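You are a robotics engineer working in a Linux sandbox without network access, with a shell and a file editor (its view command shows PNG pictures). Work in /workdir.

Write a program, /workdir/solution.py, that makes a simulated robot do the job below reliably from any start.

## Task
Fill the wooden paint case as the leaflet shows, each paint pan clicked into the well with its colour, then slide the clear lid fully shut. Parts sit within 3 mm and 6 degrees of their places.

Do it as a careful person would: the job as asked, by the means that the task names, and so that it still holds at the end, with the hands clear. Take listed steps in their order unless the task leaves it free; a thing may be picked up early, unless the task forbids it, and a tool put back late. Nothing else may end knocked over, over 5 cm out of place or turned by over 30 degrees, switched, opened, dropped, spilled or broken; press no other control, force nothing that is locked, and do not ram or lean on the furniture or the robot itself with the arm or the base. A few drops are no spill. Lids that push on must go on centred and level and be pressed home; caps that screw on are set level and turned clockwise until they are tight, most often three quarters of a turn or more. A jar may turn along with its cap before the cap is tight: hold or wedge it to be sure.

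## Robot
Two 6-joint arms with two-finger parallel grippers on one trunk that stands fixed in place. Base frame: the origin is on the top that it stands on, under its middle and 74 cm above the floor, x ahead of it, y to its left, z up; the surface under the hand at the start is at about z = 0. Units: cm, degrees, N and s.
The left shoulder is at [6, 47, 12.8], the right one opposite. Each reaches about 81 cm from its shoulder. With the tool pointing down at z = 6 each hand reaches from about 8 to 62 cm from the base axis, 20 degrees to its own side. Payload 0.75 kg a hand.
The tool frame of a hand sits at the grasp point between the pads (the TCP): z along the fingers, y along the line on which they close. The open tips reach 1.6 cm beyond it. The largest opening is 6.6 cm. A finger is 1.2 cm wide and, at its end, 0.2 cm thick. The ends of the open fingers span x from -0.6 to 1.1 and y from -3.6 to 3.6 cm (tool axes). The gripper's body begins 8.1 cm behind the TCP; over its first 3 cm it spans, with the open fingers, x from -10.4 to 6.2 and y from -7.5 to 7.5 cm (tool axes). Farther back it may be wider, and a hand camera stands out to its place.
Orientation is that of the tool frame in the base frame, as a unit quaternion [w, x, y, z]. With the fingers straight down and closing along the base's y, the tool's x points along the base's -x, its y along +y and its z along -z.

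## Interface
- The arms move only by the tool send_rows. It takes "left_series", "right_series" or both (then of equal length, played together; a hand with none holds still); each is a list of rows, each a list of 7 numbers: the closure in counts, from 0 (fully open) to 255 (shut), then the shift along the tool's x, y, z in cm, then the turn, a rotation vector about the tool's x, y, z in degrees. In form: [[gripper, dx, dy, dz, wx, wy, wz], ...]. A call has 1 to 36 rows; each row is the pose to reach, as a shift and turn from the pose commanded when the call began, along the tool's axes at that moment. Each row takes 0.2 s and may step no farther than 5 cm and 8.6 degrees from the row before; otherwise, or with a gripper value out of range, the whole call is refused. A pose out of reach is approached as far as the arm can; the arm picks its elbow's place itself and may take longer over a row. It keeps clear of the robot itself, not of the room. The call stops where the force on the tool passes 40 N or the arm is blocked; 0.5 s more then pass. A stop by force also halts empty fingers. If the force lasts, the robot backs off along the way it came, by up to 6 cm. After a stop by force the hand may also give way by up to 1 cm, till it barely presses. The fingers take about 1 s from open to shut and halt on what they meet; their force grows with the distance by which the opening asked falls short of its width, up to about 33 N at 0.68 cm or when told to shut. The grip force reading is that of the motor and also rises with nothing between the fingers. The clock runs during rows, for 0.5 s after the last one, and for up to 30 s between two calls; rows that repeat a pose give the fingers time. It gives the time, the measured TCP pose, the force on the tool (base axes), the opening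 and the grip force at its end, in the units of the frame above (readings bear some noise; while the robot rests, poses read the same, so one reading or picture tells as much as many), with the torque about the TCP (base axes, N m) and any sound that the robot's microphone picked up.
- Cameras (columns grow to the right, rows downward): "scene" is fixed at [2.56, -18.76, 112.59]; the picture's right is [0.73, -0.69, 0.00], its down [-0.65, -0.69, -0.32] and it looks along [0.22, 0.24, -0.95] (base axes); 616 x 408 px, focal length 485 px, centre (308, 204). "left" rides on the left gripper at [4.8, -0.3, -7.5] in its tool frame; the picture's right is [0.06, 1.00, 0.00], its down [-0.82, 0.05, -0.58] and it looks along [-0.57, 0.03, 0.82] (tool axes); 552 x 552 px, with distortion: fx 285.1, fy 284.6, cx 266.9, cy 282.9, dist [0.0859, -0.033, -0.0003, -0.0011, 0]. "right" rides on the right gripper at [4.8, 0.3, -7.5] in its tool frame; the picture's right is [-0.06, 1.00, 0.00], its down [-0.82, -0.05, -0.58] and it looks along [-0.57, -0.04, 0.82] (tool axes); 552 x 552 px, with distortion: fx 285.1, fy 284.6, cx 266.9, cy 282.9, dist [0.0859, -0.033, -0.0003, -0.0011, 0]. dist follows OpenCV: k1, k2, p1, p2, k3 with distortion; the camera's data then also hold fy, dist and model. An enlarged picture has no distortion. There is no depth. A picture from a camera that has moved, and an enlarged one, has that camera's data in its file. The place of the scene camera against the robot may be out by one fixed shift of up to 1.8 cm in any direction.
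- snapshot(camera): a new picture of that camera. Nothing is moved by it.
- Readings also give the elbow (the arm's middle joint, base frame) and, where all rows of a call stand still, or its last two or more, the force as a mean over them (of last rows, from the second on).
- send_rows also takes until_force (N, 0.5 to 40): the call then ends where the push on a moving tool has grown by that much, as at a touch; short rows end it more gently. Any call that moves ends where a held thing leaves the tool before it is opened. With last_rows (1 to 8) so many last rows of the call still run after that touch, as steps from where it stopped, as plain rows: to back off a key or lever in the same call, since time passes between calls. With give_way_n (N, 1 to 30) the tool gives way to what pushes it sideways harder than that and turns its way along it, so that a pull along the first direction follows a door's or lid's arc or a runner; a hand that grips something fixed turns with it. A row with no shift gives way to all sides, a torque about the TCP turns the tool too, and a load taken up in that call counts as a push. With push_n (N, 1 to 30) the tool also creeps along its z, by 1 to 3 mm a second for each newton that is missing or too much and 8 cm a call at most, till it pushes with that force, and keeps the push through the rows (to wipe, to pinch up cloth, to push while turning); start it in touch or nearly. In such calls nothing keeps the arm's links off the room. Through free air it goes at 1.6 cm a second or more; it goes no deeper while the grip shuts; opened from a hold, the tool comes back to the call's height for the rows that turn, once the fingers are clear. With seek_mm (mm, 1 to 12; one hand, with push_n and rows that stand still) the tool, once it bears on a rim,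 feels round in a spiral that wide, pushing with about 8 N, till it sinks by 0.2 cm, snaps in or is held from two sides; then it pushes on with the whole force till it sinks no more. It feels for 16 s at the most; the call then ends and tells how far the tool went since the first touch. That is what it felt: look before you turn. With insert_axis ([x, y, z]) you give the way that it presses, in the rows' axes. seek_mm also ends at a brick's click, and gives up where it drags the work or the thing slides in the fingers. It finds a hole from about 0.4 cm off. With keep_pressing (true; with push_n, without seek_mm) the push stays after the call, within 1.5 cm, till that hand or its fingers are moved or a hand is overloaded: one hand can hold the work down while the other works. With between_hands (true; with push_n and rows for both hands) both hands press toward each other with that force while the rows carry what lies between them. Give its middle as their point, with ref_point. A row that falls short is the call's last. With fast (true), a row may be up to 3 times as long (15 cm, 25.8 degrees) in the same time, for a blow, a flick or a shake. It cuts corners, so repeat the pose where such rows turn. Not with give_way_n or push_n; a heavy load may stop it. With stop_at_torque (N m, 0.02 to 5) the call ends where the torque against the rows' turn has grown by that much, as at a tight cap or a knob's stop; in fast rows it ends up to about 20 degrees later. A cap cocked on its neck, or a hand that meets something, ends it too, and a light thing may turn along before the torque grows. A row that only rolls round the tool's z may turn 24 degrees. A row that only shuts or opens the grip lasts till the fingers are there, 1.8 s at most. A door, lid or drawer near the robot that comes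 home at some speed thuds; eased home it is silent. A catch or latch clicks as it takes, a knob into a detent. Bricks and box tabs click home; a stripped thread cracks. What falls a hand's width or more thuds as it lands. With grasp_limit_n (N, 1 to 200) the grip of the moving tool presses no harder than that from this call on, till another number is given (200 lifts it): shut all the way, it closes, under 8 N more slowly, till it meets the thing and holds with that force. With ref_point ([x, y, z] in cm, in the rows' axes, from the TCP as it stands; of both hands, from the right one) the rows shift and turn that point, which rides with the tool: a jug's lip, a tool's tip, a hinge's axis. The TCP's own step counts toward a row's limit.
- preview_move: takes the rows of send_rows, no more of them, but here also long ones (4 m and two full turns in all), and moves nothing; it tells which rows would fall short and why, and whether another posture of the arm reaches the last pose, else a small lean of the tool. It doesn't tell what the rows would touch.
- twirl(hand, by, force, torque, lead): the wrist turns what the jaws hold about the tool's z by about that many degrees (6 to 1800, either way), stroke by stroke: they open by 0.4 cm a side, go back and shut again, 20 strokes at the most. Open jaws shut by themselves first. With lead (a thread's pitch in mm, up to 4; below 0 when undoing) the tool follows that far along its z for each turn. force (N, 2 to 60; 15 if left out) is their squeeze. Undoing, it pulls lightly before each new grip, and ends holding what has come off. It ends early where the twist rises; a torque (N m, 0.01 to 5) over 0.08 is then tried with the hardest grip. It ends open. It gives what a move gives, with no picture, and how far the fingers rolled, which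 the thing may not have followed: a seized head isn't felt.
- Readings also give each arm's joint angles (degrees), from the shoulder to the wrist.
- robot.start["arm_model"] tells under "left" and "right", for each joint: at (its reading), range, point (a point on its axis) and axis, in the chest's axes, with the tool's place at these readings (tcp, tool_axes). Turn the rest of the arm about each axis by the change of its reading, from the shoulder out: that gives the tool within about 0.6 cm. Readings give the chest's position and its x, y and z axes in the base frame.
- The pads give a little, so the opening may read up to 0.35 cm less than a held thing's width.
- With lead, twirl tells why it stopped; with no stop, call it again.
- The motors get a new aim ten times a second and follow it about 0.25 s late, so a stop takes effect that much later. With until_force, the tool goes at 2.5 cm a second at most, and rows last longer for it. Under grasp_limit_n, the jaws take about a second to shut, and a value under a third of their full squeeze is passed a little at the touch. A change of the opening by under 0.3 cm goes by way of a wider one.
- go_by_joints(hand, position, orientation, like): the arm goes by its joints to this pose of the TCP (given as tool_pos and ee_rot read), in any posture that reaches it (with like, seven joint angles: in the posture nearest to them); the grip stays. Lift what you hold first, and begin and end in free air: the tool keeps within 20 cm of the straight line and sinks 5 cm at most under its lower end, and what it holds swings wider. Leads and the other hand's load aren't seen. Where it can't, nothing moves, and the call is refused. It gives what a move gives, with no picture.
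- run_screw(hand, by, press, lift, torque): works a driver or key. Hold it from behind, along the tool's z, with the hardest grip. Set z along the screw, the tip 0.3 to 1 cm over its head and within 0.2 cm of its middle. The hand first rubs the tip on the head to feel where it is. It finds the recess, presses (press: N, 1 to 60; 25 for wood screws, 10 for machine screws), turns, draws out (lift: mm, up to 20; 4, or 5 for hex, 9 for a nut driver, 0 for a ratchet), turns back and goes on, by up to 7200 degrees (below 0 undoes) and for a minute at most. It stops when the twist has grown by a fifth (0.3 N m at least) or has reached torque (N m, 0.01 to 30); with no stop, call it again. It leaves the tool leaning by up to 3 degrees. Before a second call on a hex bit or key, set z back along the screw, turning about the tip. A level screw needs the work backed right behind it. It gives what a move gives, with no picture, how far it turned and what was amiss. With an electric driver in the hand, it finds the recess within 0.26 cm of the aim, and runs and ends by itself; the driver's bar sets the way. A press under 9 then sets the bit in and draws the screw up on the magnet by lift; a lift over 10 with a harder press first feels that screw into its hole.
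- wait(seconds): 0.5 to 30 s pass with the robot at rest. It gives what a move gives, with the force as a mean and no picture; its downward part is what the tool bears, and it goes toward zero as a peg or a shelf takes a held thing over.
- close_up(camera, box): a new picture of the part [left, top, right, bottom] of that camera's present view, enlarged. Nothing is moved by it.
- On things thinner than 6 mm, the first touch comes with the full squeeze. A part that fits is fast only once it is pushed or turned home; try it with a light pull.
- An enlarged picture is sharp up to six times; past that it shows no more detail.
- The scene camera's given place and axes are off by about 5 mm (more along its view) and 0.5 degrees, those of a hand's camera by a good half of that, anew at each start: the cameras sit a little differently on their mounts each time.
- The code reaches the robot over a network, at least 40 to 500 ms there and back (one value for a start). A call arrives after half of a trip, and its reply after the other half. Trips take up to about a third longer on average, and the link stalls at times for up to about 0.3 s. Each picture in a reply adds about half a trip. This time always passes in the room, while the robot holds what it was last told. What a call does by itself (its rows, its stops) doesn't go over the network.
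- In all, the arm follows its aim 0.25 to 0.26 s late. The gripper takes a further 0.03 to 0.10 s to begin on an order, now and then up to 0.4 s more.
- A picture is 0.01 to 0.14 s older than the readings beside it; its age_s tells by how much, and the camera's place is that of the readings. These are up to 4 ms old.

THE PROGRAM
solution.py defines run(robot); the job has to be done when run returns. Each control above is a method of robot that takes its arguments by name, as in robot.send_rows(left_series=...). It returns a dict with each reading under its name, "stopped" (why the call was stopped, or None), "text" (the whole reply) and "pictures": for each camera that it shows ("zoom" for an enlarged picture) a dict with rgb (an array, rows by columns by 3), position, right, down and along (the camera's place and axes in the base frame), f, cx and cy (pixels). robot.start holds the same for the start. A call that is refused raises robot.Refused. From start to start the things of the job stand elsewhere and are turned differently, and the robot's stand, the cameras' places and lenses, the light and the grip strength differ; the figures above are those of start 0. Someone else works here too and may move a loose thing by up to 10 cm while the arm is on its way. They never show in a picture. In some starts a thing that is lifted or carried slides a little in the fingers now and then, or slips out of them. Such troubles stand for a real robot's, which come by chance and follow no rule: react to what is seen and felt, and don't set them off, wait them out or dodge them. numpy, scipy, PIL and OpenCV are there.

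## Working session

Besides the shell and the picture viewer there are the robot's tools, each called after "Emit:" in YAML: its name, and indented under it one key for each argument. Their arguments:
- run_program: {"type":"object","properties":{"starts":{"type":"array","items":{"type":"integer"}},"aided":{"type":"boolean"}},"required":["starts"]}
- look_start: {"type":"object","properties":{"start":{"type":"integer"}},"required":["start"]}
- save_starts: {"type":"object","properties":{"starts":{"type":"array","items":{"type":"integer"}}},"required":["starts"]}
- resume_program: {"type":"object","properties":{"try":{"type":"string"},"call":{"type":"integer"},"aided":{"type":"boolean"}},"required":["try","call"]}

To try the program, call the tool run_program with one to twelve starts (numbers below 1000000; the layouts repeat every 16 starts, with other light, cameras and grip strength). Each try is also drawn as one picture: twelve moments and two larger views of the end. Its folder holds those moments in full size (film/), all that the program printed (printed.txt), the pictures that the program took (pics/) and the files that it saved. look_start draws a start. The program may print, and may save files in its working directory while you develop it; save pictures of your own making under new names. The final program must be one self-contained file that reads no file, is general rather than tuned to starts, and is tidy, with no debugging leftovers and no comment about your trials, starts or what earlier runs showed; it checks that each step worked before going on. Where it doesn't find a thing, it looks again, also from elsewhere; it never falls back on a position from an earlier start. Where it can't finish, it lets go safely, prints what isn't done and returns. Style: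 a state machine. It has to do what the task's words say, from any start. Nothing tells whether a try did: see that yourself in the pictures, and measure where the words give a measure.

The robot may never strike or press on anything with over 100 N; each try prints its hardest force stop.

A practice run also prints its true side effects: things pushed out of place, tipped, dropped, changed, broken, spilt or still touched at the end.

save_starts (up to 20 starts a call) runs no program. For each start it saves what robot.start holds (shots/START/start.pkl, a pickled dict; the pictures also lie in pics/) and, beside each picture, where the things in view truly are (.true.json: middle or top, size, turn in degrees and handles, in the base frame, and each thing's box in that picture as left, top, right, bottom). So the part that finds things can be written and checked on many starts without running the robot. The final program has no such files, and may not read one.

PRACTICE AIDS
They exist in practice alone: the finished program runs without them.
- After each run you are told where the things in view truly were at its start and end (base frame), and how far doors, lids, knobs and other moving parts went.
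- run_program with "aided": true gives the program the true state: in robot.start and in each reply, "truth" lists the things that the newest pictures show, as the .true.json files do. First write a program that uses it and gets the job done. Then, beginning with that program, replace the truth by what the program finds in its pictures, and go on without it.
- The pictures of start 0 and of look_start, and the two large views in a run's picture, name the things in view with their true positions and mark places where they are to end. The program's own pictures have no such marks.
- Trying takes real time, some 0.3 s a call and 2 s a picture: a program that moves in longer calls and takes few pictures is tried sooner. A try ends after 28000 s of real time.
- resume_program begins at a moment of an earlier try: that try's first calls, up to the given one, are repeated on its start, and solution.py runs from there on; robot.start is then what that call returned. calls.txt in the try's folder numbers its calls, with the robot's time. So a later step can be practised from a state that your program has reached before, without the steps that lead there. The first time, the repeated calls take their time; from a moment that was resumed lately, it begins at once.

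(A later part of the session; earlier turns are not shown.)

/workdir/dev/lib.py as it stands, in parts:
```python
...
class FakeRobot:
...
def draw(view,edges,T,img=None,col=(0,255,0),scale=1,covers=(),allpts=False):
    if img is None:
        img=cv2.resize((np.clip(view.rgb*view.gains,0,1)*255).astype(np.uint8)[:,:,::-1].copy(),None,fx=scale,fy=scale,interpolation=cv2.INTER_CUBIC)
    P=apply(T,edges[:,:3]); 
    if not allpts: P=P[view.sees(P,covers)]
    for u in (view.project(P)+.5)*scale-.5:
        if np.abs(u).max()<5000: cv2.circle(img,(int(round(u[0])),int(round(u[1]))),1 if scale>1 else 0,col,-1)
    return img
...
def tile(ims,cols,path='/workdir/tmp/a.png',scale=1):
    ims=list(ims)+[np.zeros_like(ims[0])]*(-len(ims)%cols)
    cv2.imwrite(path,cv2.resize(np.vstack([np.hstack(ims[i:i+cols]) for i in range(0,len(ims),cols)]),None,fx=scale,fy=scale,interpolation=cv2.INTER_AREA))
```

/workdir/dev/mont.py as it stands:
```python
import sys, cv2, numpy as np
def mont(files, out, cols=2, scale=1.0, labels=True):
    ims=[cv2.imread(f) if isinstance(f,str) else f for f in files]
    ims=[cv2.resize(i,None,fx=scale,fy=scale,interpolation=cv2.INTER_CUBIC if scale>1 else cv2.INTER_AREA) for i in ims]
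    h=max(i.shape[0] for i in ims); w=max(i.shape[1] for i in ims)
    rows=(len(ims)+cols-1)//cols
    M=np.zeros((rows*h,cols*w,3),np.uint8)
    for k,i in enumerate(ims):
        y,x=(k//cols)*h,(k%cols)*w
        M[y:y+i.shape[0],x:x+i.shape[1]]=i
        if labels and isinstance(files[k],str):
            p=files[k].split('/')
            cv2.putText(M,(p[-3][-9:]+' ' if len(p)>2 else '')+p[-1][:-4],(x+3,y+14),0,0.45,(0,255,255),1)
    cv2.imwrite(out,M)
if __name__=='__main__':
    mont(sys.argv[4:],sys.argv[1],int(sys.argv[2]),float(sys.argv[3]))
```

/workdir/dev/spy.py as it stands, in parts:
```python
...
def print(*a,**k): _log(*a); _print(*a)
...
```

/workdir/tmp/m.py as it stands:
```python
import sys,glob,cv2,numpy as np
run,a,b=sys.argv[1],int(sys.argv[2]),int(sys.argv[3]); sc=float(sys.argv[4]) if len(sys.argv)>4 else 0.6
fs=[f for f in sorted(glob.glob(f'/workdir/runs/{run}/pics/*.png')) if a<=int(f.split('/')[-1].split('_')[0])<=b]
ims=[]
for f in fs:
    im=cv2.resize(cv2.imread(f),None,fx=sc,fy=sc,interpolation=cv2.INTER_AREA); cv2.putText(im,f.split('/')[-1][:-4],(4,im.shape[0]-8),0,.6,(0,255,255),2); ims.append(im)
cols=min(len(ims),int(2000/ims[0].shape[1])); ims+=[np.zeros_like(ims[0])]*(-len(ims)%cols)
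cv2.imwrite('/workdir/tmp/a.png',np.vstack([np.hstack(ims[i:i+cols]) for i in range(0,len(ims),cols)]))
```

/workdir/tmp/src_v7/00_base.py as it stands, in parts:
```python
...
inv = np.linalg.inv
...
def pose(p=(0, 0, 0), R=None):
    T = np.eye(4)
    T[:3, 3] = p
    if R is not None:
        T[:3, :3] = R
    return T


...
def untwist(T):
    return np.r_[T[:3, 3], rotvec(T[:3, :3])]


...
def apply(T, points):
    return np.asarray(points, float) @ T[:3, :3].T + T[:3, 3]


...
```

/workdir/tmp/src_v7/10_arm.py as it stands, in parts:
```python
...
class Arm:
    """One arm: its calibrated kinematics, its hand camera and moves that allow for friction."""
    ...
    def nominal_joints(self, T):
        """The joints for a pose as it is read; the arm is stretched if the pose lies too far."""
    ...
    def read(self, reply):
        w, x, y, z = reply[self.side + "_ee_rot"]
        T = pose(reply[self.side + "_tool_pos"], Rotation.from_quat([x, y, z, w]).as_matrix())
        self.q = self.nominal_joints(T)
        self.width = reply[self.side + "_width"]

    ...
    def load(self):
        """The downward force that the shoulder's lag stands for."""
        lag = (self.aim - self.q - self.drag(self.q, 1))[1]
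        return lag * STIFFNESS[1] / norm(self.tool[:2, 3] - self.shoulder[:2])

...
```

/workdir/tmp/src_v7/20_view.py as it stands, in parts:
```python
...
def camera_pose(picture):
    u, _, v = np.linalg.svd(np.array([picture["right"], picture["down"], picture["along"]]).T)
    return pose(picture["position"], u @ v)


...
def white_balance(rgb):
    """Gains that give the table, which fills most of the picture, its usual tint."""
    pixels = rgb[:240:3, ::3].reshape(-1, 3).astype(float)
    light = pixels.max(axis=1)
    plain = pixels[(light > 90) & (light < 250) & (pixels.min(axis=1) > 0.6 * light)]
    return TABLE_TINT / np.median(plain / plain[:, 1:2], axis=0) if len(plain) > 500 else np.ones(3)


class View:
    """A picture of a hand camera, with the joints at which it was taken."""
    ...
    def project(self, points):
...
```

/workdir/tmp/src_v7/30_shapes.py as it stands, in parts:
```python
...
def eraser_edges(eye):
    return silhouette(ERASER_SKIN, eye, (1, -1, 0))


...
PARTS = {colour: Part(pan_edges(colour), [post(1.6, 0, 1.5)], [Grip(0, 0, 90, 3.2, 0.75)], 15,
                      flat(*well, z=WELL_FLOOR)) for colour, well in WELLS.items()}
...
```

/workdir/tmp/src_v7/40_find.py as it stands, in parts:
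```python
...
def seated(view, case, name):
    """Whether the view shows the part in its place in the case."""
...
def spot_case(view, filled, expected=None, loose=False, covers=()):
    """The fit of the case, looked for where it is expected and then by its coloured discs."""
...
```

Emit:
run_program:
  starts: [64,62,65,68]
  aided: true

```text
start 64: the program ran to its end; ended at 509 s after 385 calls; force stops 0; side effects: none; picture: runs/031_start64/film.png
truly, at the start (base frame, cm): wooden paint case middle [37.6, 20.8, 2.2], turned 89.0 degrees; mixing palette middle [28.3, 1.2, 0.8], turned 92.0 degrees; paint brush middle [16.3, 4.4, 0.6], turned 91.0 degrees; eraser middle [11.9, -12.7, 0.8], turned -67.0 degrees; clear sliding lid middle [34.1, -29.5, 1.1], turned 77.0 degrees; yellow paint pan middle [58.4, 33.3, 0.8], turned 155.0 degrees; orange paint pan middle [17.4, 40.8, 0.8], turned 179.0 degrees; red paint pan middle [20.2, 33.6, 0.8], turned 61.0 degrees; purple paint pan middle [15.8, 20.7, 0.8], turned -42.0 degrees; blue paint pan middle [37.2, 38.9, 0.8], turned -159.0 degrees; green paint pan middle [24.2, 23.5, 0.8], turned -110.0 degrees; taped stock carton middle [63.5, -40.0, 6.5], turned -88.0 degrees; taped stock carton middle [63.5, -75.0, 5.5], turned -92.0 degrees
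truly, at the end (base frame, cm): wooden paint case middle [37.6, 20.8, 2.2], turned 89.0 degrees; mixing palette middle [35.9, 28.4, 2.5], turned 89.0 degrees; paint brush middle [42.4, 17.7, 2.5], turned 89.0 degrees; eraser middle [42.7, 28.2, 2.5], turned -91.0 degrees; clear sliding lid middle [37.7, 21.2, 4.5], turned 89.0 degrees; yellow paint pan middle [33.1, 13.5, 2.5], turned 168.0 degrees; orange paint pan middle [33.2, 18.5, 2.5], turned 169.0 degrees; red paint pan middle [33.3, 23.5, 2.5], turned 86.0 degrees; purple paint pan middle [38.1, 13.5, 2.5], turned -60.0 degrees; blue paint pan middle [38.2, 18.5, 2.5], turned 162.0 degrees; green paint pan middle [38.3, 23.5, 2.5], turned -109.0 degrees; taped stock carton middle [63.5, -40.0, 6.5], turned -88.0 degrees
The case is filled and its lid is shut.

start 62: the program ran to its end; ended at 578 s after 434 calls; force stops 0; side effects: none; picture: runs/031_start62/film.png
truly, at the start (base frame, cm): wooden paint case middle [37.1, -5.6, 2.2], turned -75.0 degrees; mixing palette middle [22.9, -36.9, 0.8], turned 93.0 degrees; paint brush middle [18.9, -9.3, 0.6], turned -98.0 degrees; eraser middle [16.2, -24.3, 0.8], turned -20.0 degrees; clear sliding lid middle [40.0, -32.6, 1.1], turned -91.0 degrees; yellow paint pan middle [6.8, 13.5, 0.8], turned -74.0 degrees; orange paint pan middle [17.4, 10.9, 0.8], turned 129.0 degrees; red paint pan middle [29.9, 21.0, 0.8], turned 36.0 degrees; purple paint pan middle [12.9, -7.8, 0.8], turned -143.0 degrees; blue paint pan middle [37.5, 15.3, 0.8], turned 153.0 degrees; green paint pan middle [38.0, 29.7, 0.8], turned -133.0 degrees; leaflet middle [60.2, -4.7, 13.3], turned -91.0 degrees
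truly, at the end (base frame, cm): wooden paint case middle [36.9, -5.0, 2.2], turned -84.0 degrees; mixing palette middle [39.7, -12.4, 2.5], turned 96.0 degrees; paint brush middle [31.7, -2.5, 2.5], turned -84.0 degrees; eraser middle [32.9, -13.0, 2.5], turned 96.0 degrees; clear sliding lid middle [37.0, -5.5, 4.5], turned -84.0 degrees; yellow paint pan middle [40.5, 2.7, 2.5], turned -2.0 degrees; orange paint pan middle [41.0, -2.3, 2.5], turned 53.0 degrees; red paint pan middle [41.6, -7.2, 2.5], turned -57.0 degrees; purple paint pan middle [35.5, 2.2, 2.5], turned -129.0 degrees; blue paint pan middle [36.1, -2.8, 2.5], turned 126.0 degrees; green paint pan middle [36.6, -7.8, 2.5], turned 137.0 degrees; taped stock carton middle [63.5, -55.0, 6.5], turned -88.0 degrees
The case is filled and its lid is shut.

start 65: the program ran to its end; ended at 661 s after 421 calls; force stops 0; side effects: none; picture: runs/031_start65/film.png
truly, at the start (base frame, cm): wooden paint case middle [36.3, -0.8, 2.2], turned -5.0 degrees; mixing palette middle [11.4, -22.6, 0.8], turned 45.0 degrees; paint brush middle [17.8, 6.7, 0.6], turned -95.0 degrees; eraser middle [18.8, -9.4, 0.8], turned 165.0 degrees; clear sliding lid middle [34.9, -31.1, 1.1], turned -137.0 degrees; yellow paint pan middle [34.1, 19.9, 0.8], turned 162.0 degrees; orange paint pan middle [31.5, 26.3, 0.8], turned -87.0 degrees; red paint pan middle [25.4, 14.4, 0.8], turned -68.0 degrees; purple paint pan middle [42.0, 37.2, 0.8], turned -133.0 degrees; blue paint pan middle [11.1, 0.8, 0.8], turned -8.0 degrees; green paint pan middle [16.2, 17.7, 0.8], turned -113.0 degrees; leaflet middle [60.8, 2.5, 13.3], turned -92.0 degrees
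truly, at the end (base frame, cm): wooden paint case middle [31.9, 1.0, 2.2], turned -64.0 degrees; mixing palette middle [37.0, -5.0, 2.5], turned 116.0 degrees; paint brush middle [26.4, 1.3, 2.5], turned -63.0 degrees; eraser middle [30.9, -7.9, 2.5], turned 116.0 degrees; clear sliding lid middle [32.1, 0.6, 4.5], turned -64.0 degrees; yellow paint pan middle [32.6, 9.5, 2.5], turned 98.0 degrees; orange paint pan middle [34.8, 5.0, 2.5], turned 172.0 degrees; red paint pan middle [37.0, 0.5, 2.5], turned 148.0 degrees; purple paint pan middle [28.1, 7.3, 2.5], turned 160.0 degrees; blue paint pan middle [30.3, 2.8, 2.5], turned -35.0 degrees; green paint pan middle [32.5, -1.7, 2.5], turned -149.0 degrees; taped stock carton middle [63.5, -45.0, 6.5], turned -88.0 degrees
Trouble: the red is no longer where it was seen.
The case is filled and its lid is shut.

start 68: the program ran to its end; ended at 593 s after 431 calls; force stops 0; side effects: none; picture: runs/031_start68/film.png
truly, at the start (base frame, cm): wooden paint case middle [34.0, 4.0, 2.2], turned -90.0 degrees; mixing palette middle [19.7, -28.6, 0.8], turned -32.0 degrees; paint brush middle [38.6, -13.4, 0.6], turned -165.0 degrees; eraser middle [25.1, -12.7, 0.8], turned 171.0 degrees; clear sliding lid middle [38.3, -38.9, 1.1], turned 113.0 degrees; yellow paint pan middle [22.0, 20.3, 0.8], turned -151.0 degrees; orange paint pan middle [30.6, 29.0, 0.8], turned 108.0 degrees; red paint pan middle [21.9, -3.7, 0.8], turned -70.0 degrees; purple paint pan middle [17.7, 4.7, 0.8], turned -128.0 degrees; blue paint pan middle [41.9, 26.1, 0.8], turned 13.0 degrees; green paint pan middle [34.3, 21.9, 0.8], turned -78.0 degrees; leaflet middle [61.1, 4.0, 13.3], turned -90.0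 degrees
truly, at the end (base frame, cm): wooden paint case middle [34.0, 4.0, 2.2], turned -90.0 degrees; mixing palette middle [36.0, -3.6, 2.5], turned 90.0 degrees; paint brush middle [29.1, 6.9, 2.5], turned -90.0 degrees; eraser middle [29.2, -3.4, 2.5], turned -90.0 degrees; clear sliding lid middle [34.1, 3.6, 4.5], turned -90.0 degrees; yellow paint pan middle [38.4, 11.3, 2.5], turned -86.0 degrees; orange paint pan middle [38.4, 6.3, 2.5], turned 142.0 degrees; red paint pan middle [38.4, 1.3, 2.5], turned -78.0 degrees; purple paint pan middle [33.4, 11.3, 2.5], turned -122.0 degrees; blue paint pan middle [33.4, 6.3, 2.5], turned -8.0 degrees; green paint pan middle [33.4, 1.3, 2.5], turned -105.0 degrees; taped stock carton middle [63.5, -45.0, 6.5], turned -88.0 degrees
Trouble: the brush is no longer where it was seen.
Trouble: the lid is no longer where it was seen.
The case is filled and its lid is shut.
```

```bash
cd /workdir && sed -n 374,398p runs/030_start64/calls.txt; grep -n "nose\|truth lid\|plan lid" runs/031_start64/log.txt | cut -c1-200; cat > solution.py <<'E'
def run(robot):
    r=robot.start
    print({k:v for k,v in r.items() if k.startswith('left')})
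    for c in ('left','right'):
        r=robot.snapshot(camera=c)
        for t in r.get('truth',[]):
            if 'lid' in t['name'] or 'case' in t['name']: print(c,{k:v for k,v in t.items() if k not in('box',)})
E
```

```text
374 494.5 s send_rows
375 494.6 s snapshot
376 502.2 s send_rows
377 502.4 s snapshot
378 507.9 s send_rows
379 508.0 s snapshot
380 509.6 s send_rows
381 509.7 s snapshot
382 511.3 s send_rows
383 511.4 s snapshot
384 513.6 s send_rows
385 513.7 s snapshot
386 516.5 s send_rows
387 516.6 s snapshot
388 518.1 s send_rows
389 523.5 s send_rows
390 527.2 s send_rows
391 530.6 s send_rows
392 531.9 s send_rows
393 533.4 s send_rows
394 535.0 s send_rows
395 537.1 s send_rows
396 537.2 s snapshot
397 540.1 s send_rows
398 545.2 s send_rows
324:418/327 plan lid right 0.76 [ 37.37 -20.14   2.15] pitch 0 width 1.6 3.6 spot [ 24.   0.   0.   0.   0. 135.]
337:445/346    truth lid [-21.1   14.04   1.1 ] yaw 47.0 tilt 0 [0.0, 2.1] case [37.6, 20.8, 2.2] 89.0 0
340:445/346 plan lid left 0.48 [17.15  7.35  2.15] pitch 0 width 1.6 3.6 spot False
352:475/360    nose [12.52  0.18  6.22] knob [33.51  0.04  5.53] [ 1.11  1.89 -0.4 ]
353:475/361    truth lid [22.85  0.21  7.  ] yaw 0.0 tilt 2 [5.4, 8.6] case [37.6, 20.8, 2.2] 89.0 0
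355:477/363    nose [10.89 -0.08  4.6 ] knob [31.89 -0.    4.96] [ 0.31 -0.98  0.21]
356:477/364    truth lid [21.25 -0.02  5.9 ] yaw 0.0 tilt 1 [4.5, 7.2] case [37.6, 20.8, 2.2] 89.0 0
358:479/366    nose [10.81 -0.08  3.43] knob [31.8  -0.09  3.89] [ 0.01 -1.28 -0.02]
359:479/367    truth lid [21.15 -0.02  4.7 ] yaw 0.0 tilt 1 [3.4, 6.0] case [37.6, 20.8, 2.2] 89.0 0
362:481/369    nose [ 7.93 -0.11  3.44] knob [28.93 -0.06  3.56] [-0.08 -0.35  0.14]
363:481/370    truth lid [18.35 -0.07  4.5 ] yaw 0.0 tilt 1 [3.4, 5.7] case [37.6, 20.8, 2.2] 89.0 0
365:485/372    nose [ 3.4  -0.09  3.45] knob [24.4   0.03  3.41] [0.03 0.12 0.33]
366:485/373    truth lid [13.85 -0.05  4.5 ] yaw 0.0 tilt 0 [3.4, 5.5] case [37.6, 20.8, 2.2] 89.0 0
368:498/378    truth lid [-0.05 -0.09  4.5 ] yaw 0.0 tilt 0 [3.4, 5.5] case [37.6, 20.8, 2.2] 89.0 0
```

Emit:
resume_program:
  try: "runs/030_start64"
  call: 389
  aided: true

```text
start 64: the program ran to its end; ended at 524 s after 2 calls; force stops 0; side effects: none; picture: runs/032_start64/film.png
truly, at the start (base frame, cm): wooden paint case middle [37.6, 20.8, 2.2], turned 89.0 degrees; mixing palette middle [28.3, 1.2, 0.8], turned 92.0 degrees; paint brush middle [16.3, 4.4, 0.6], turned 91.0 degrees; eraser middle [11.9, -12.7, 0.8], turned -67.0 degrees; clear sliding lid middle [34.1, -29.5, 1.1], turned 77.0 degrees; yellow paint pan middle [58.4, 33.3, 0.8], turned 155.0 degrees; orange paint pan middle [17.4, 40.8, 0.8], turned 179.0 degrees; red paint pan middle [20.2, 33.6, 0.8], turned 61.0 degrees; purple paint pan middle [15.8, 20.7, 0.8], turned -42.0 degrees; blue paint pan middle [37.2, 38.9, 0.8], turned -159.0 degrees; green paint pan middle [24.2, 23.5, 0.8], turned -110.0 degrees; taped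 stock carton middle [63.5, -40.0, 6.5], turned -88.0 degrees; taped stock carton middle [63.5, -75.0, 5.5], turned -92.0 degrees
truly, at the end (base frame, cm): wooden paint case middle [37.7, 19.6, 2.2], turned 88.0 degrees; mixing palette middle [36.0, 27.4, 2.5], turned 88.0 degrees; clear sliding lid middle [38.0, 36.1, 4.3], turned 90.0 degrees; orange paint pan middle [33.3, 17.5, 2.5], turned 169.0 degrees; red paint pan middle [33.4, 22.5, 2.5], turned 41.0 degrees; taped stock carton middle [63.5, -40.0, 6.5], turned -88.0 degrees
{'left_tool_pos': [38.23, 46.09, 5.67], 'left_ee_rot': [-0.042, 0.005, 0.999, 0.019], 'left_ft_force': [1.7, -1.1, -2.5], 'left_wrist_torque': [0.03, -0.07, -0.01], 'left_width': 2.23, 'left_grip_force': 0.1, 'left_joint angles': [2.8, 5.7, 0.0, 117.7, -2.3, 61.5, 3.4], 'left_elbow': [14.73, 46.65, 41.98]}
left {'name': 'wooden paint case', 'centre': [37.7, 19.6, 2.2], 'size': [23.0, 17.2, 4.3], 'yaw': 88.0, 'tilt': 0, 'foot_top_z': [0.0, 4.3]}
left {'name': 'clear sliding lid', 'centre': [38.0, 36.1, 4.3], 'size': [21.9, 16.0, 2.1], 'yaw': 90.0, 'tilt': 1, 'foot_top_z': [3.0, 5.6]}
right {'name': 'wooden paint case', 'centre': [37.7, 19.6, 2.2], 'size': [23.0, 17.2, 4.3], 'yaw': 88.0, 'tilt': 0, 'foot_top_z': [0.0, 4.3]}
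right {'name': 'clear sliding lid', 'centre': [38.0, 36.1, 4.3], 'size': [21.9, 16.0, 2.1], 'yaw': 90.0, 'tilt': 1, 'foot_top_z': [3.1, 5.6]}
```

Emit:
resume_program:
  try: "runs/030_start64"
  call: 391
  aided: true

```text
start 64: the program ran to its end; ended at 531 s after 2 calls; force stops 0; side effects: pc lid is still touched; pc eraser does not stay where it was left; picture: runs/033_start64/film.png
truly, at the start (base frame, cm): wooden paint case middle [37.6, 20.8, 2.2], turned 89.0 degrees; mixing palette middle [28.3, 1.2, 0.8], turned 92.0 degrees; paint brush middle [16.3, 4.4, 0.6], turned 91.0 degrees; eraser middle [11.9, -12.7, 0.8], turned -67.0 degrees; clear sliding lid middle [34.1, -29.5, 1.1], turned 77.0 degrees; yellow paint pan middle [58.4, 33.3, 0.8], turned 155.0 degrees; orange paint pan middle [17.4, 40.8, 0.8], turned 179.0 degrees; red paint pan middle [20.2, 33.6, 0.8], turned 61.0 degrees; purple paint pan middle [15.8, 20.7, 0.8], turned -42.0 degrees; blue paint pan middle [37.2, 38.9, 0.8], turned -159.0 degrees; green paint pan middle [24.2, 23.5, 0.8], turned -110.0 degrees; taped stock carton middle [63.5, -40.0, 6.5], turned -88.0 degrees; taped stock carton middle [63.5, -75.0, 5.5], turned -92.0 degrees
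truly, at the end (base frame, cm): wooden paint case middle [37.7, 4.3, 2.2], turned 88.0 degrees; paint brush middle [42.4, 0.8, 2.5], turned 88.0 degrees; eraser middle [42.9, 10.0, 2.8], turned -91.0 degrees; clear sliding lid middle [38.1, 20.5, 4.3], turned 89.0 degrees; purple paint pan middle [38.0, -3.1, 2.5], turned -67.0 degrees; blue paint pan middle [38.2, 1.9, 2.5], turned 172.0 degrees; leaflet middle [58.5, -0.1, 13.3], turned -91.0 degrees; taped stock carton middle [63.5, -40.0, 6.5], turned -88.0 degrees
{'left_tool_pos': [38.78, 30.88, 5.91], 'left_ee_rot': [-0.042, 0.009, 0.998, 0.051], 'left_ft_force': [-8.3, 9.4, -2.1], 'left_wrist_torque': [-0.09, -0.27, -0.06], 'left_width': 2.35, 'left_grip_force': 3.0, 'left_joint angles': [27.8, 13.6, 0.0, 106.1, -3.2, 67.3, 28.2], 'left_elbow': [17.23, 41.05, 40.48], "left joints allow a turn about the tool's z of": [200.0, -140.0]}
left {'name': 'wooden paint case', 'centre': [37.7, 4.3, 2.2], 'size': [23.0, 17.2, 4.3], 'yaw': 88.0, 'tilt': 0, 'foot_top_z': [0.0, 4.3]}
left {'name': 'clear sliding lid', 'centre': [38.1, 20.5, 4.3], 'size': [21.9, 16.0, 2.1], 'yaw': 89.0, 'tilt': 1, 'foot_top_z': [3.0, 5.7]}
right {'name': 'wooden paint case', 'centre': [37.7, 4.3, 2.2], 'size': [23.0, 17.2, 4.3], 'yaw': 88.0, 'tilt': 0, 'foot_top_z': [0.0, 4.3]}
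right {'name': 'clear sliding lid', 'centre': [38.1, 20.5, 4.3], 'size': [21.9, 16.0, 2.1], 'yaw': 89.0, 'tilt': 1, 'foot_top_z': [3.0, 5.7]}
```

Emit:
resume_program:
  try: "runs/030_start64"
  call: 384
  aided: true

```text
start 64: the program ran to its end; ended at 514 s after 2 calls; force stops 0; side effects: pc lid is still touched; picture: runs/034_start64/film.png
truly, at the start (base frame, cm): wooden paint case middle [37.6, 20.8, 2.2], turned 89.0 degrees; mixing palette middle [28.3, 1.2, 0.8], turned 92.0 degrees; paint brush middle [16.3, 4.4, 0.6], turned 91.0 degrees; eraser middle [11.9, -12.7, 0.8], turned -67.0 degrees; clear sliding lid middle [34.1, -29.5, 1.1], turned 77.0 degrees; yellow paint pan middle [58.4, 33.3, 0.8], turned 155.0 degrees; orange paint pan middle [17.4, 40.8, 0.8], turned 179.0 degrees; red paint pan middle [20.2, 33.6, 0.8], turned 61.0 degrees; purple paint pan middle [15.8, 20.7, 0.8], turned -42.0 degrees; blue paint pan middle [37.2, 38.9, 0.8], turned -159.0 degrees; green paint pan middle [24.2, 23.5, 0.8], turned -110.0 degrees; taped stock carton middle [63.5, -40.0, 6.5], turned -88.0 degrees; taped stock carton middle [63.5, -75.0, 5.5], turned -92.0 degrees
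truly, at the end (base frame, cm): wooden paint case middle [37.7, 20.8, 2.2], turned 89.0 degrees; mixing palette middle [35.9, 28.5, 2.5], turned 89.0 degrees; paint brush middle [42.5, 17.7, 2.5], turned 89.0 degrees; eraser middle [42.7, 28.1, 2.7], turned -91.0 degrees; clear sliding lid middle [38.0, 39.6, 4.6], turned 89.0 degrees; yellow paint pan middle [33.1, 13.6, 2.5], turned 167.0 degrees; orange paint pan middle [33.2, 18.6, 2.5], turned 169.0 degrees; red paint pan middle [33.3, 23.6, 2.5], turned 42.0 degrees; purple paint pan middle [38.1, 13.5, 2.5], turned -66.0 degrees; blue paint pan middle [38.2, 18.5, 2.5], turned 173.0 degrees; green paint pan middle [38.3, 23.5, 2.5], turned -109.0 degrees; leaflet middle [58.5, -0.1, 13.3], turned -91.0 degrees
{'left_tool_pos': [38.35, 49.47, 5.93], 'left_ee_rot': [-0.043, 0.013, 0.999, 0.014], 'left_ft_force': [11.6, 0.5, -3.6], 'left_wrist_torque': [0.03, 0.04, -0.05], 'left_width': 1.52, 'left_grip_force': 22.3, 'left_joint angles': [-3.2, 5.7, 0.0, 117.1, -2.1, 62.1, -3.7], 'left_elbow': [14.73, 47.55, 41.98], "left joints allow a turn about the tool's z of": [170.0, -180.0]}
left {'name': 'wooden paint case', 'centre': [37.7, 20.8, 2.2], 'size': [23.0, 17.2, 4.3], 'yaw': 89.0, 'tilt': 0, 'foot_top_z': [0.0, 4.3]}
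left {'name': 'clear sliding lid', 'centre': [38.0, 39.6, 4.6], 'size': [21.9, 16.0, 2.1], 'yaw': 89.0, 'tilt': 0, 'foot_top_z': [3.4, 5.7]}
right {'name': 'wooden paint case', 'centre': [37.7, 20.8, 2.2], 'size': [23.0, 17.2, 4.3], 'yaw': 89.0, 'tilt': 0, 'foot_top_z': [0.0, 4.3]}
right {'name': 'clear sliding lid', 'centre': [38.0, 39.6, 4.6], 'size': [21.9, 16.0, 2.1], 'yaw': 89.0, 'tilt': 0, 'foot_top_z': [3.4, 5.7]}
```

```bash
cd /workdir && python3 tmp/m.py 030_start64 416 438 0.9
```

```text
(no output)
```

View /workdir/tmp/a.png

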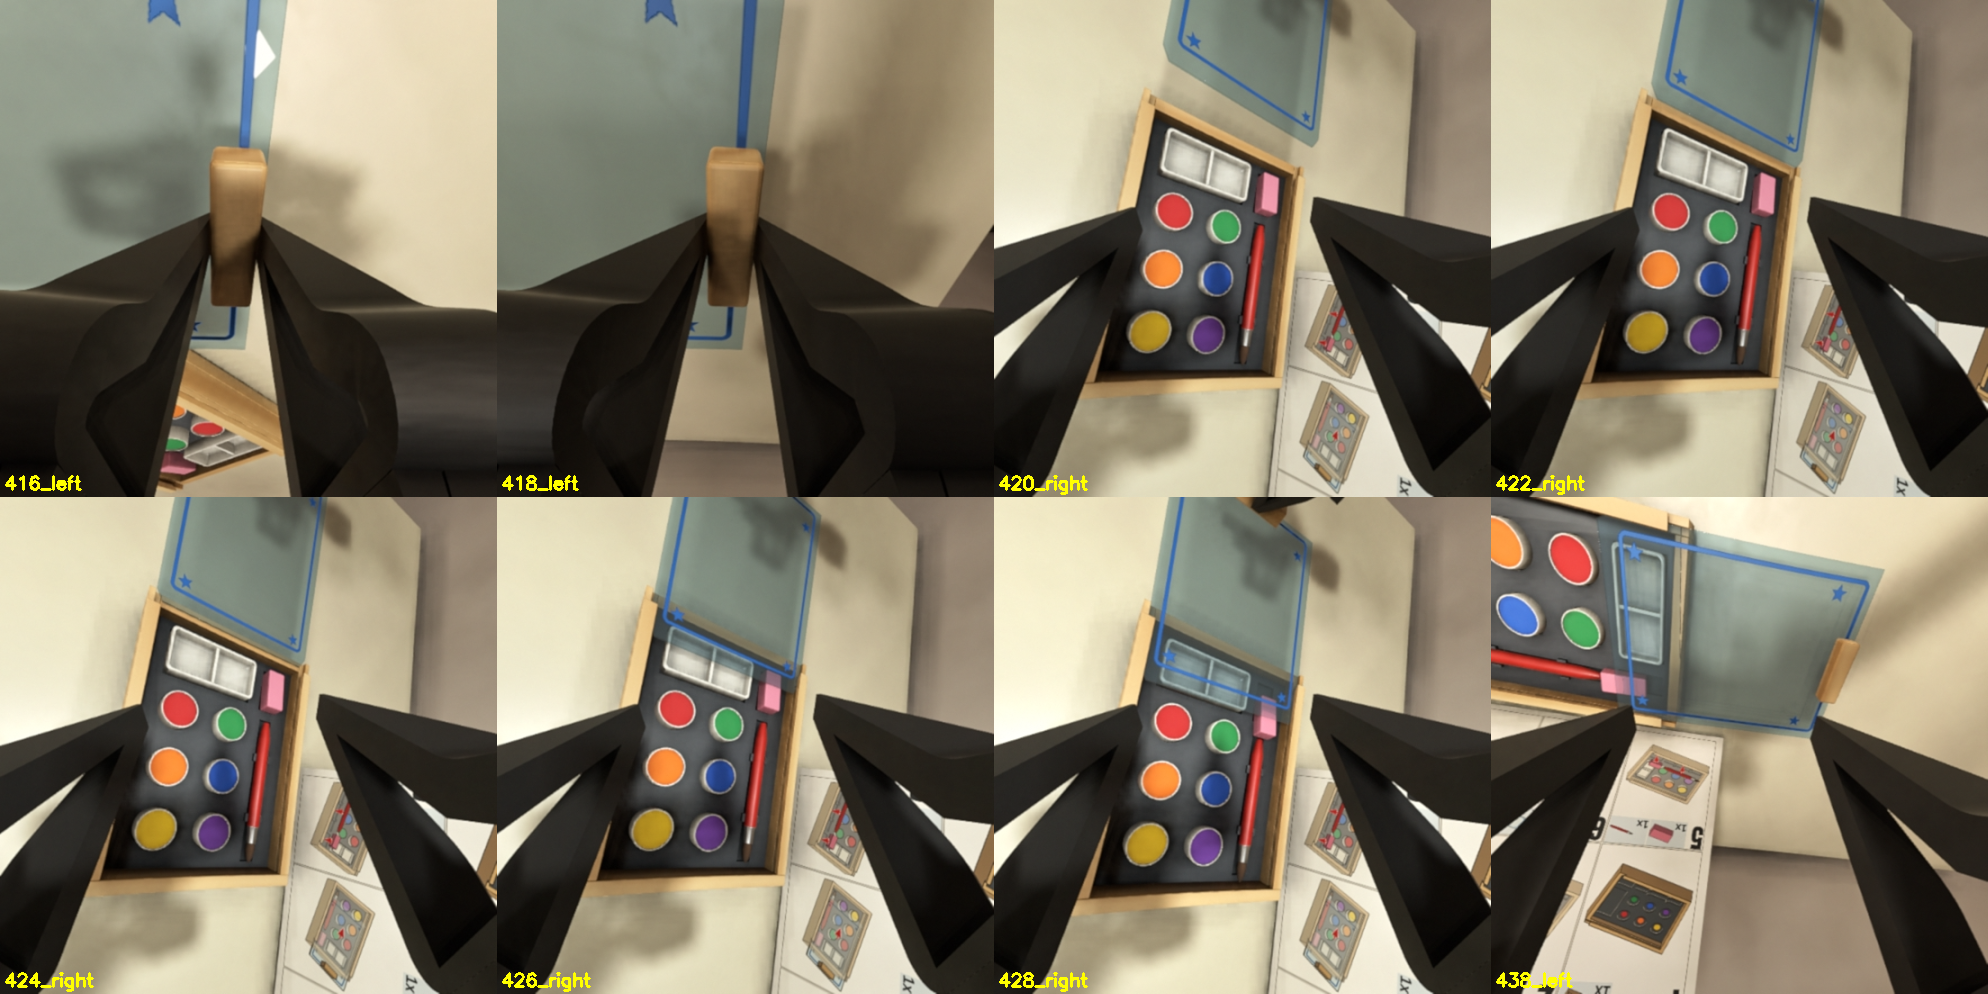

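```bash
cd /workdir && ls runs/030_start64/pics/*.png | sed 's/.*\///' | tail -68 | head -26 | tr '\n' ' '; python3 tmp/m.py 030_start64 325 388 0.72; grep snapshot runs/030_start64/calls.txt | tail -68 | head -26 | awk '{printf "%s ",$1}'; cat runs/030_start64/pics/386_left.json
```

```text
209_left.png 211_left.png 220_left.png 222_left.png 245_left.png 247_left.png 255_left.png 258_left.png 277_left.png 279_left.png 287_left.png 290_left.png 306_left.png 309_left.png 317_left.png 319_left.png 328_left.png 330_left.png 340_left.png 342_left.png 359_left.png 362_left.png 364_left.png 371_left.png 373_left.png 384_left.png 181 183 191 193 214 216 224 226 244 246 254 256 272 274 282 284 292 294 303 305 322 324 326 333 335 345 {"position": [33.04, 20.73, 29.89], "right": [-0.1575, 0.9851, 0.0696], "down": [0.8408, 0.0969, 0.5327], "along": [0.5179, 0.1424, -0.8435], "f": 285.1, "cx": 266.9, "cy": 282.9, "fy": 284.6, "dist": [0.0859, -0.033, -0.0003, -0.0011, 0], "model": "radial", "age_s": 0.022}
```

View /workdir/tmp/a.png

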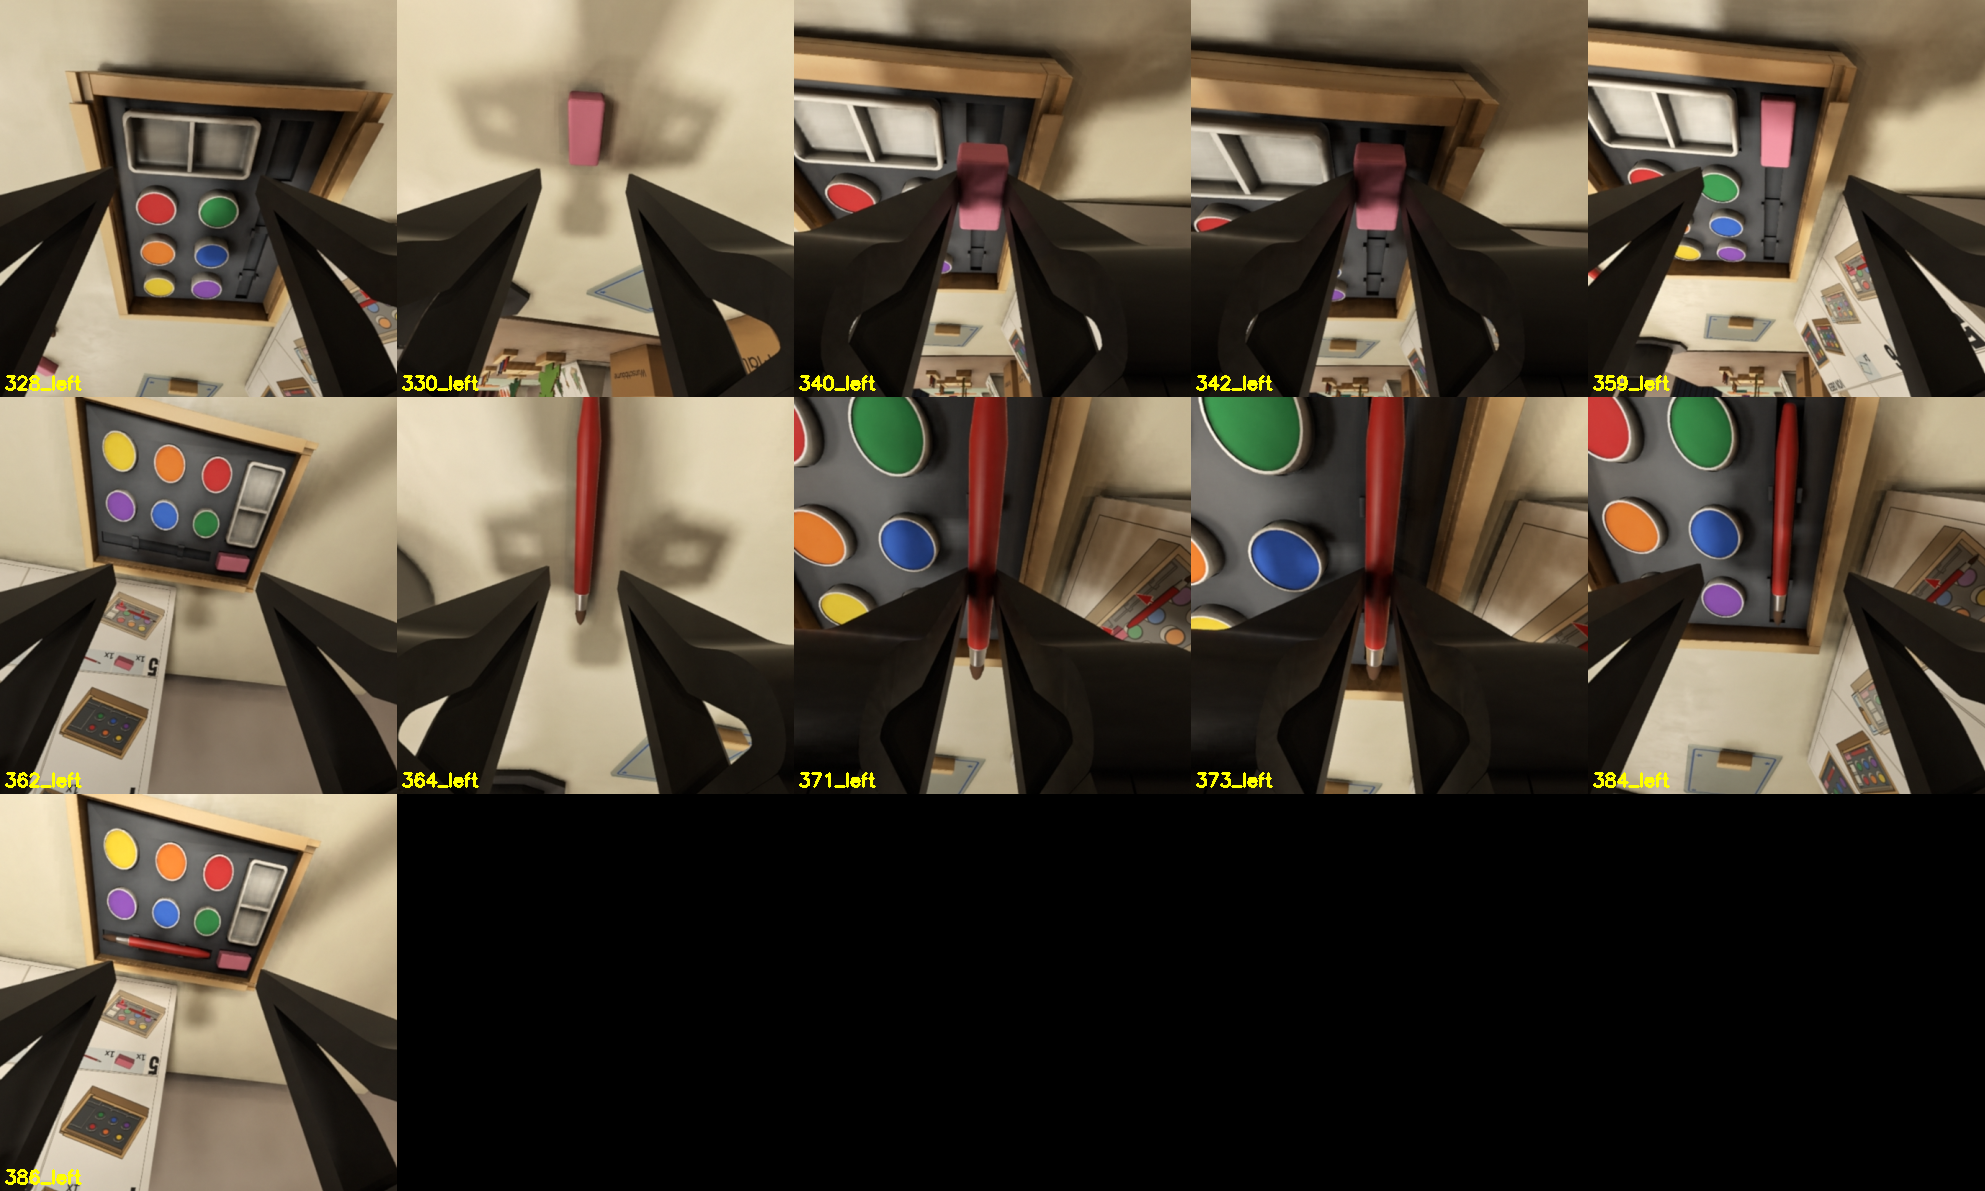

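```bash
cd /workdir && cat > dev/raw.py <<'E'
exec(open('/workdir/dev/lib.py').read())
import json
ST=pickle.load(open('/workdir/shots/4/start.pkl','rb'))
def rawview(run,n,width=6.6,balance=None):
    f=glob.glob(f'/workdir/runs/{run}/pics/{n:03d}_*.png')[0]; side=f.split('_')[-1][:-4]
    p=json.load(open(f[:-4]+'.json')); p['rgb']=cv2.imread(f)[:,:,::-1].copy()
    a=Arm(FakeRobot(ST),side)
    a.q=a.nominal_joints(camera_pose(p)@inv(a.mount)); a.width=width
    g=sorted(glob.glob(f'/workdir/runs/{run}/pics/*_{side}.png'))[1]
    a.balance=white_balance(cv2.imread(g)[:,:,::-1])
    return View(a,p)
def rawcase(v,filled):
    f=spot_case(v,filled,loose=True)
    return f and (spot_case(v,filled,f.pose) or f)
E
cat > tmp/t17.py <<'E'
exec(open('/workdir/dev/raw.py').read())
def log(*a): print('   ',*a)
ims=[]
for n in (359,362,386,420,422):
    v=rawview('030_start64',n); filled=set(PARTS)-{'lid'}-({'brush'} if n<380 else set())
    f=rawcase(v,filled); print(n,f and (untwist(f.pose),f.score), f and apply(inv(f.pose@PARTS['eraser'].seat),v.eye))
    if not f: continue
    print(seated(v,f.pose,'eraser'))
    T=f.pose@PARTS['eraser'].seat
    im=draw(v,eraser_edges(apply(inv(T),v.eye)),T,scale=5)
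    u=(v.project(T[None,:3,3]+(0,0,.7))[0]*5).astype(int); im=cv2.copyMakeBorder(im,300,300,300,300,0)
    ims.append(im[u[1]:u[1]+600,u[0]+100:u[0]+500])
tile(ims,5)
E
python3 tmp/t17.py; grep -h "seated eraser" runs/02[2-9]*/log.txt runs/031*/log.txt | sed 's/[][]/ /g' | awk '{printf "%s %s %s %s|",$4,$5,$11,$13} END{print ""}' | fold -w 200
```

```text
359 (array([36.68, 21.59,  0.85,  4.88,  1.82, 87.29]), np.float64(0.8340080971659919)) [ 6.42 -0.   13.87]
    seated eraser [-0.3  -0.07  0.01 -0.    0.01  0.27] 0.93 54 rise 0.4
False
362 (array([37.2 , 22.72,  0.8 ,  4.95,  0.36, 88.35]), np.float64(0.8646517739816032)) [-8.08 10.81 27.27]
    seated eraser [ 0.04 -0.19 -0.    0.    0.01  2.73] 0.97 37 rise 0.05
True
386 (array([37.21, 22.72,  0.77,  5.1 ,  0.4 , 88.3 ]), np.float64(0.8654434250764526)) [-8.11 10.81 27.13]
    seated eraser [ 0.05 -0.21  0.    0.    0.01  2.7 ] 0.97 37 rise 0.07
True
420 (array([36.98, 20.35, -0.42,  0.71,  0.8 , 87.94]), np.float64(0.9449225473321858)) [-11.04  14.49  22.9 ]
    seated eraser [ 0.03 -0.26  0.    0.    0.02  3.73] 0.95 37 rise 0.09
False
422 (array([36.98, 20.35, -0.42,  0.71,  0.77, 87.97]), np.float64(0.9604130808950087)) [-11.01  14.48  22.92]
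    seated eraser [ 0.03 -0.25  0.    0.    0.02  3.93] 0.97 38 rise 0.09
False
0.07 -0.03 57 -0.04|0.06 -0.02 39 -0.03|-0.08 -0.03 59 0.06|-0.09 -0.05 39 -0.01|-0.04 0.08 58 0.02|-0.07 0.06 39 -0.01|0.06 0.08 58 0.03|0.07 0.08 33 -0.04|0.04 0. 57 -0.01|0.06 -0. 39 0.05|-0.06 0.1
9 40 0.19|0.04 -0.03 36 0.32|0.43 0.22 39 0.09|0.03 0.23 36 0.4|-0.1 -0.04 58 -0.03|-0.09 -0.02 58 -0.05|-0.03 -0.03 58 0.12|-0.05 0.06 58 -0.04|-0.07 0.05 36 0.1|-0.02 0.04 58 0.04|-0.01 0.02 38 0.06
|-0.02 0.02 39 -0.09|-0.07 0.07 58 -0.08|-0.08 0.06 37 -0.03|0.06 0.1 39 0.0|0.06 0.08 39 -0.01|0.08 0.1 30 -0.02|-0.02 -0.02 58 0.05|-0.02 -0.02 40 -0.02|-0.05 0.06 19 0.0|0.08 0.04 58 -0.06|0.08 0. 
38 -0.01|-0.06 0.05 59 -0.07|-0.07 0.03 39 -0.05|0.08 0.08 39 -0.02|0.05 -0.05 58 0.05|0.01 -0.05 39 -0.0|0.02 0.01 58 0.15|0.03 0.02 40 0.07|0.05 -0.05 58 -0.11|-0. 0. 0 0.0|0.03 -0.06 47 -0.11|0.03 
0.04 58 0.09|0.03 0.04 39 0.02|0.08 0.07 39 0.01|0.09 0.06 39 0.1|0.03 0.07 57 0.2|0.04 0.07 57 0.19|-0.02 0.09 57 -0.05|0.06 0.08 39 -0.02|-0.08 -0.09 39 -0.03|-0.09 -0.09 39 -0.12|-0.1 -0.09 39 -0.0
8|0.07 -0.05 58 -0.0|0.03 -0.04 37 -0.02|0.03 -0.01 58 -0.02|0.01 -0.03 39 0.06|0.02 -0.04 39 0.05|0.04 -0.08 58 -0.06|0.06 0.09 39 -0.04|0.04 0.09 39 -0.03|0.05 0.08 39 0.04|0.06 0.08 39 0.01|-0.01 0
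. 59 0.1|-0.02 0.07 19 0.0|-0.02 0.08 18 0.01|-0.01 0.06 39 0.01|0.05 0.08 58 -0.12|0.04 0.05 38 -0.06|0.07 0.08 39 -0.0|0.04 0.07 40 -0.12|0.05 0.06 39 0.04|0.01 0.05 58 -0.08|-0.02 0.07 37 -0.11|-0.
04 0.02 58 0.08|-0.03 0.08 20 -0.0|-0.04 0.07 18 0.0|0.02 -0.06 58 0.08|0.04 -0.09 38 -0.04|-0.04 0.06 59 0.09|-0.04 0.06 39 0.05|0.06 0.08 39 -0.02|0.05 0.09 30 -0.01|0.05 0.09 39 -0.04|-0.07 0.06 58
 0.19|-0.07 0.05 39 -0.04|
```

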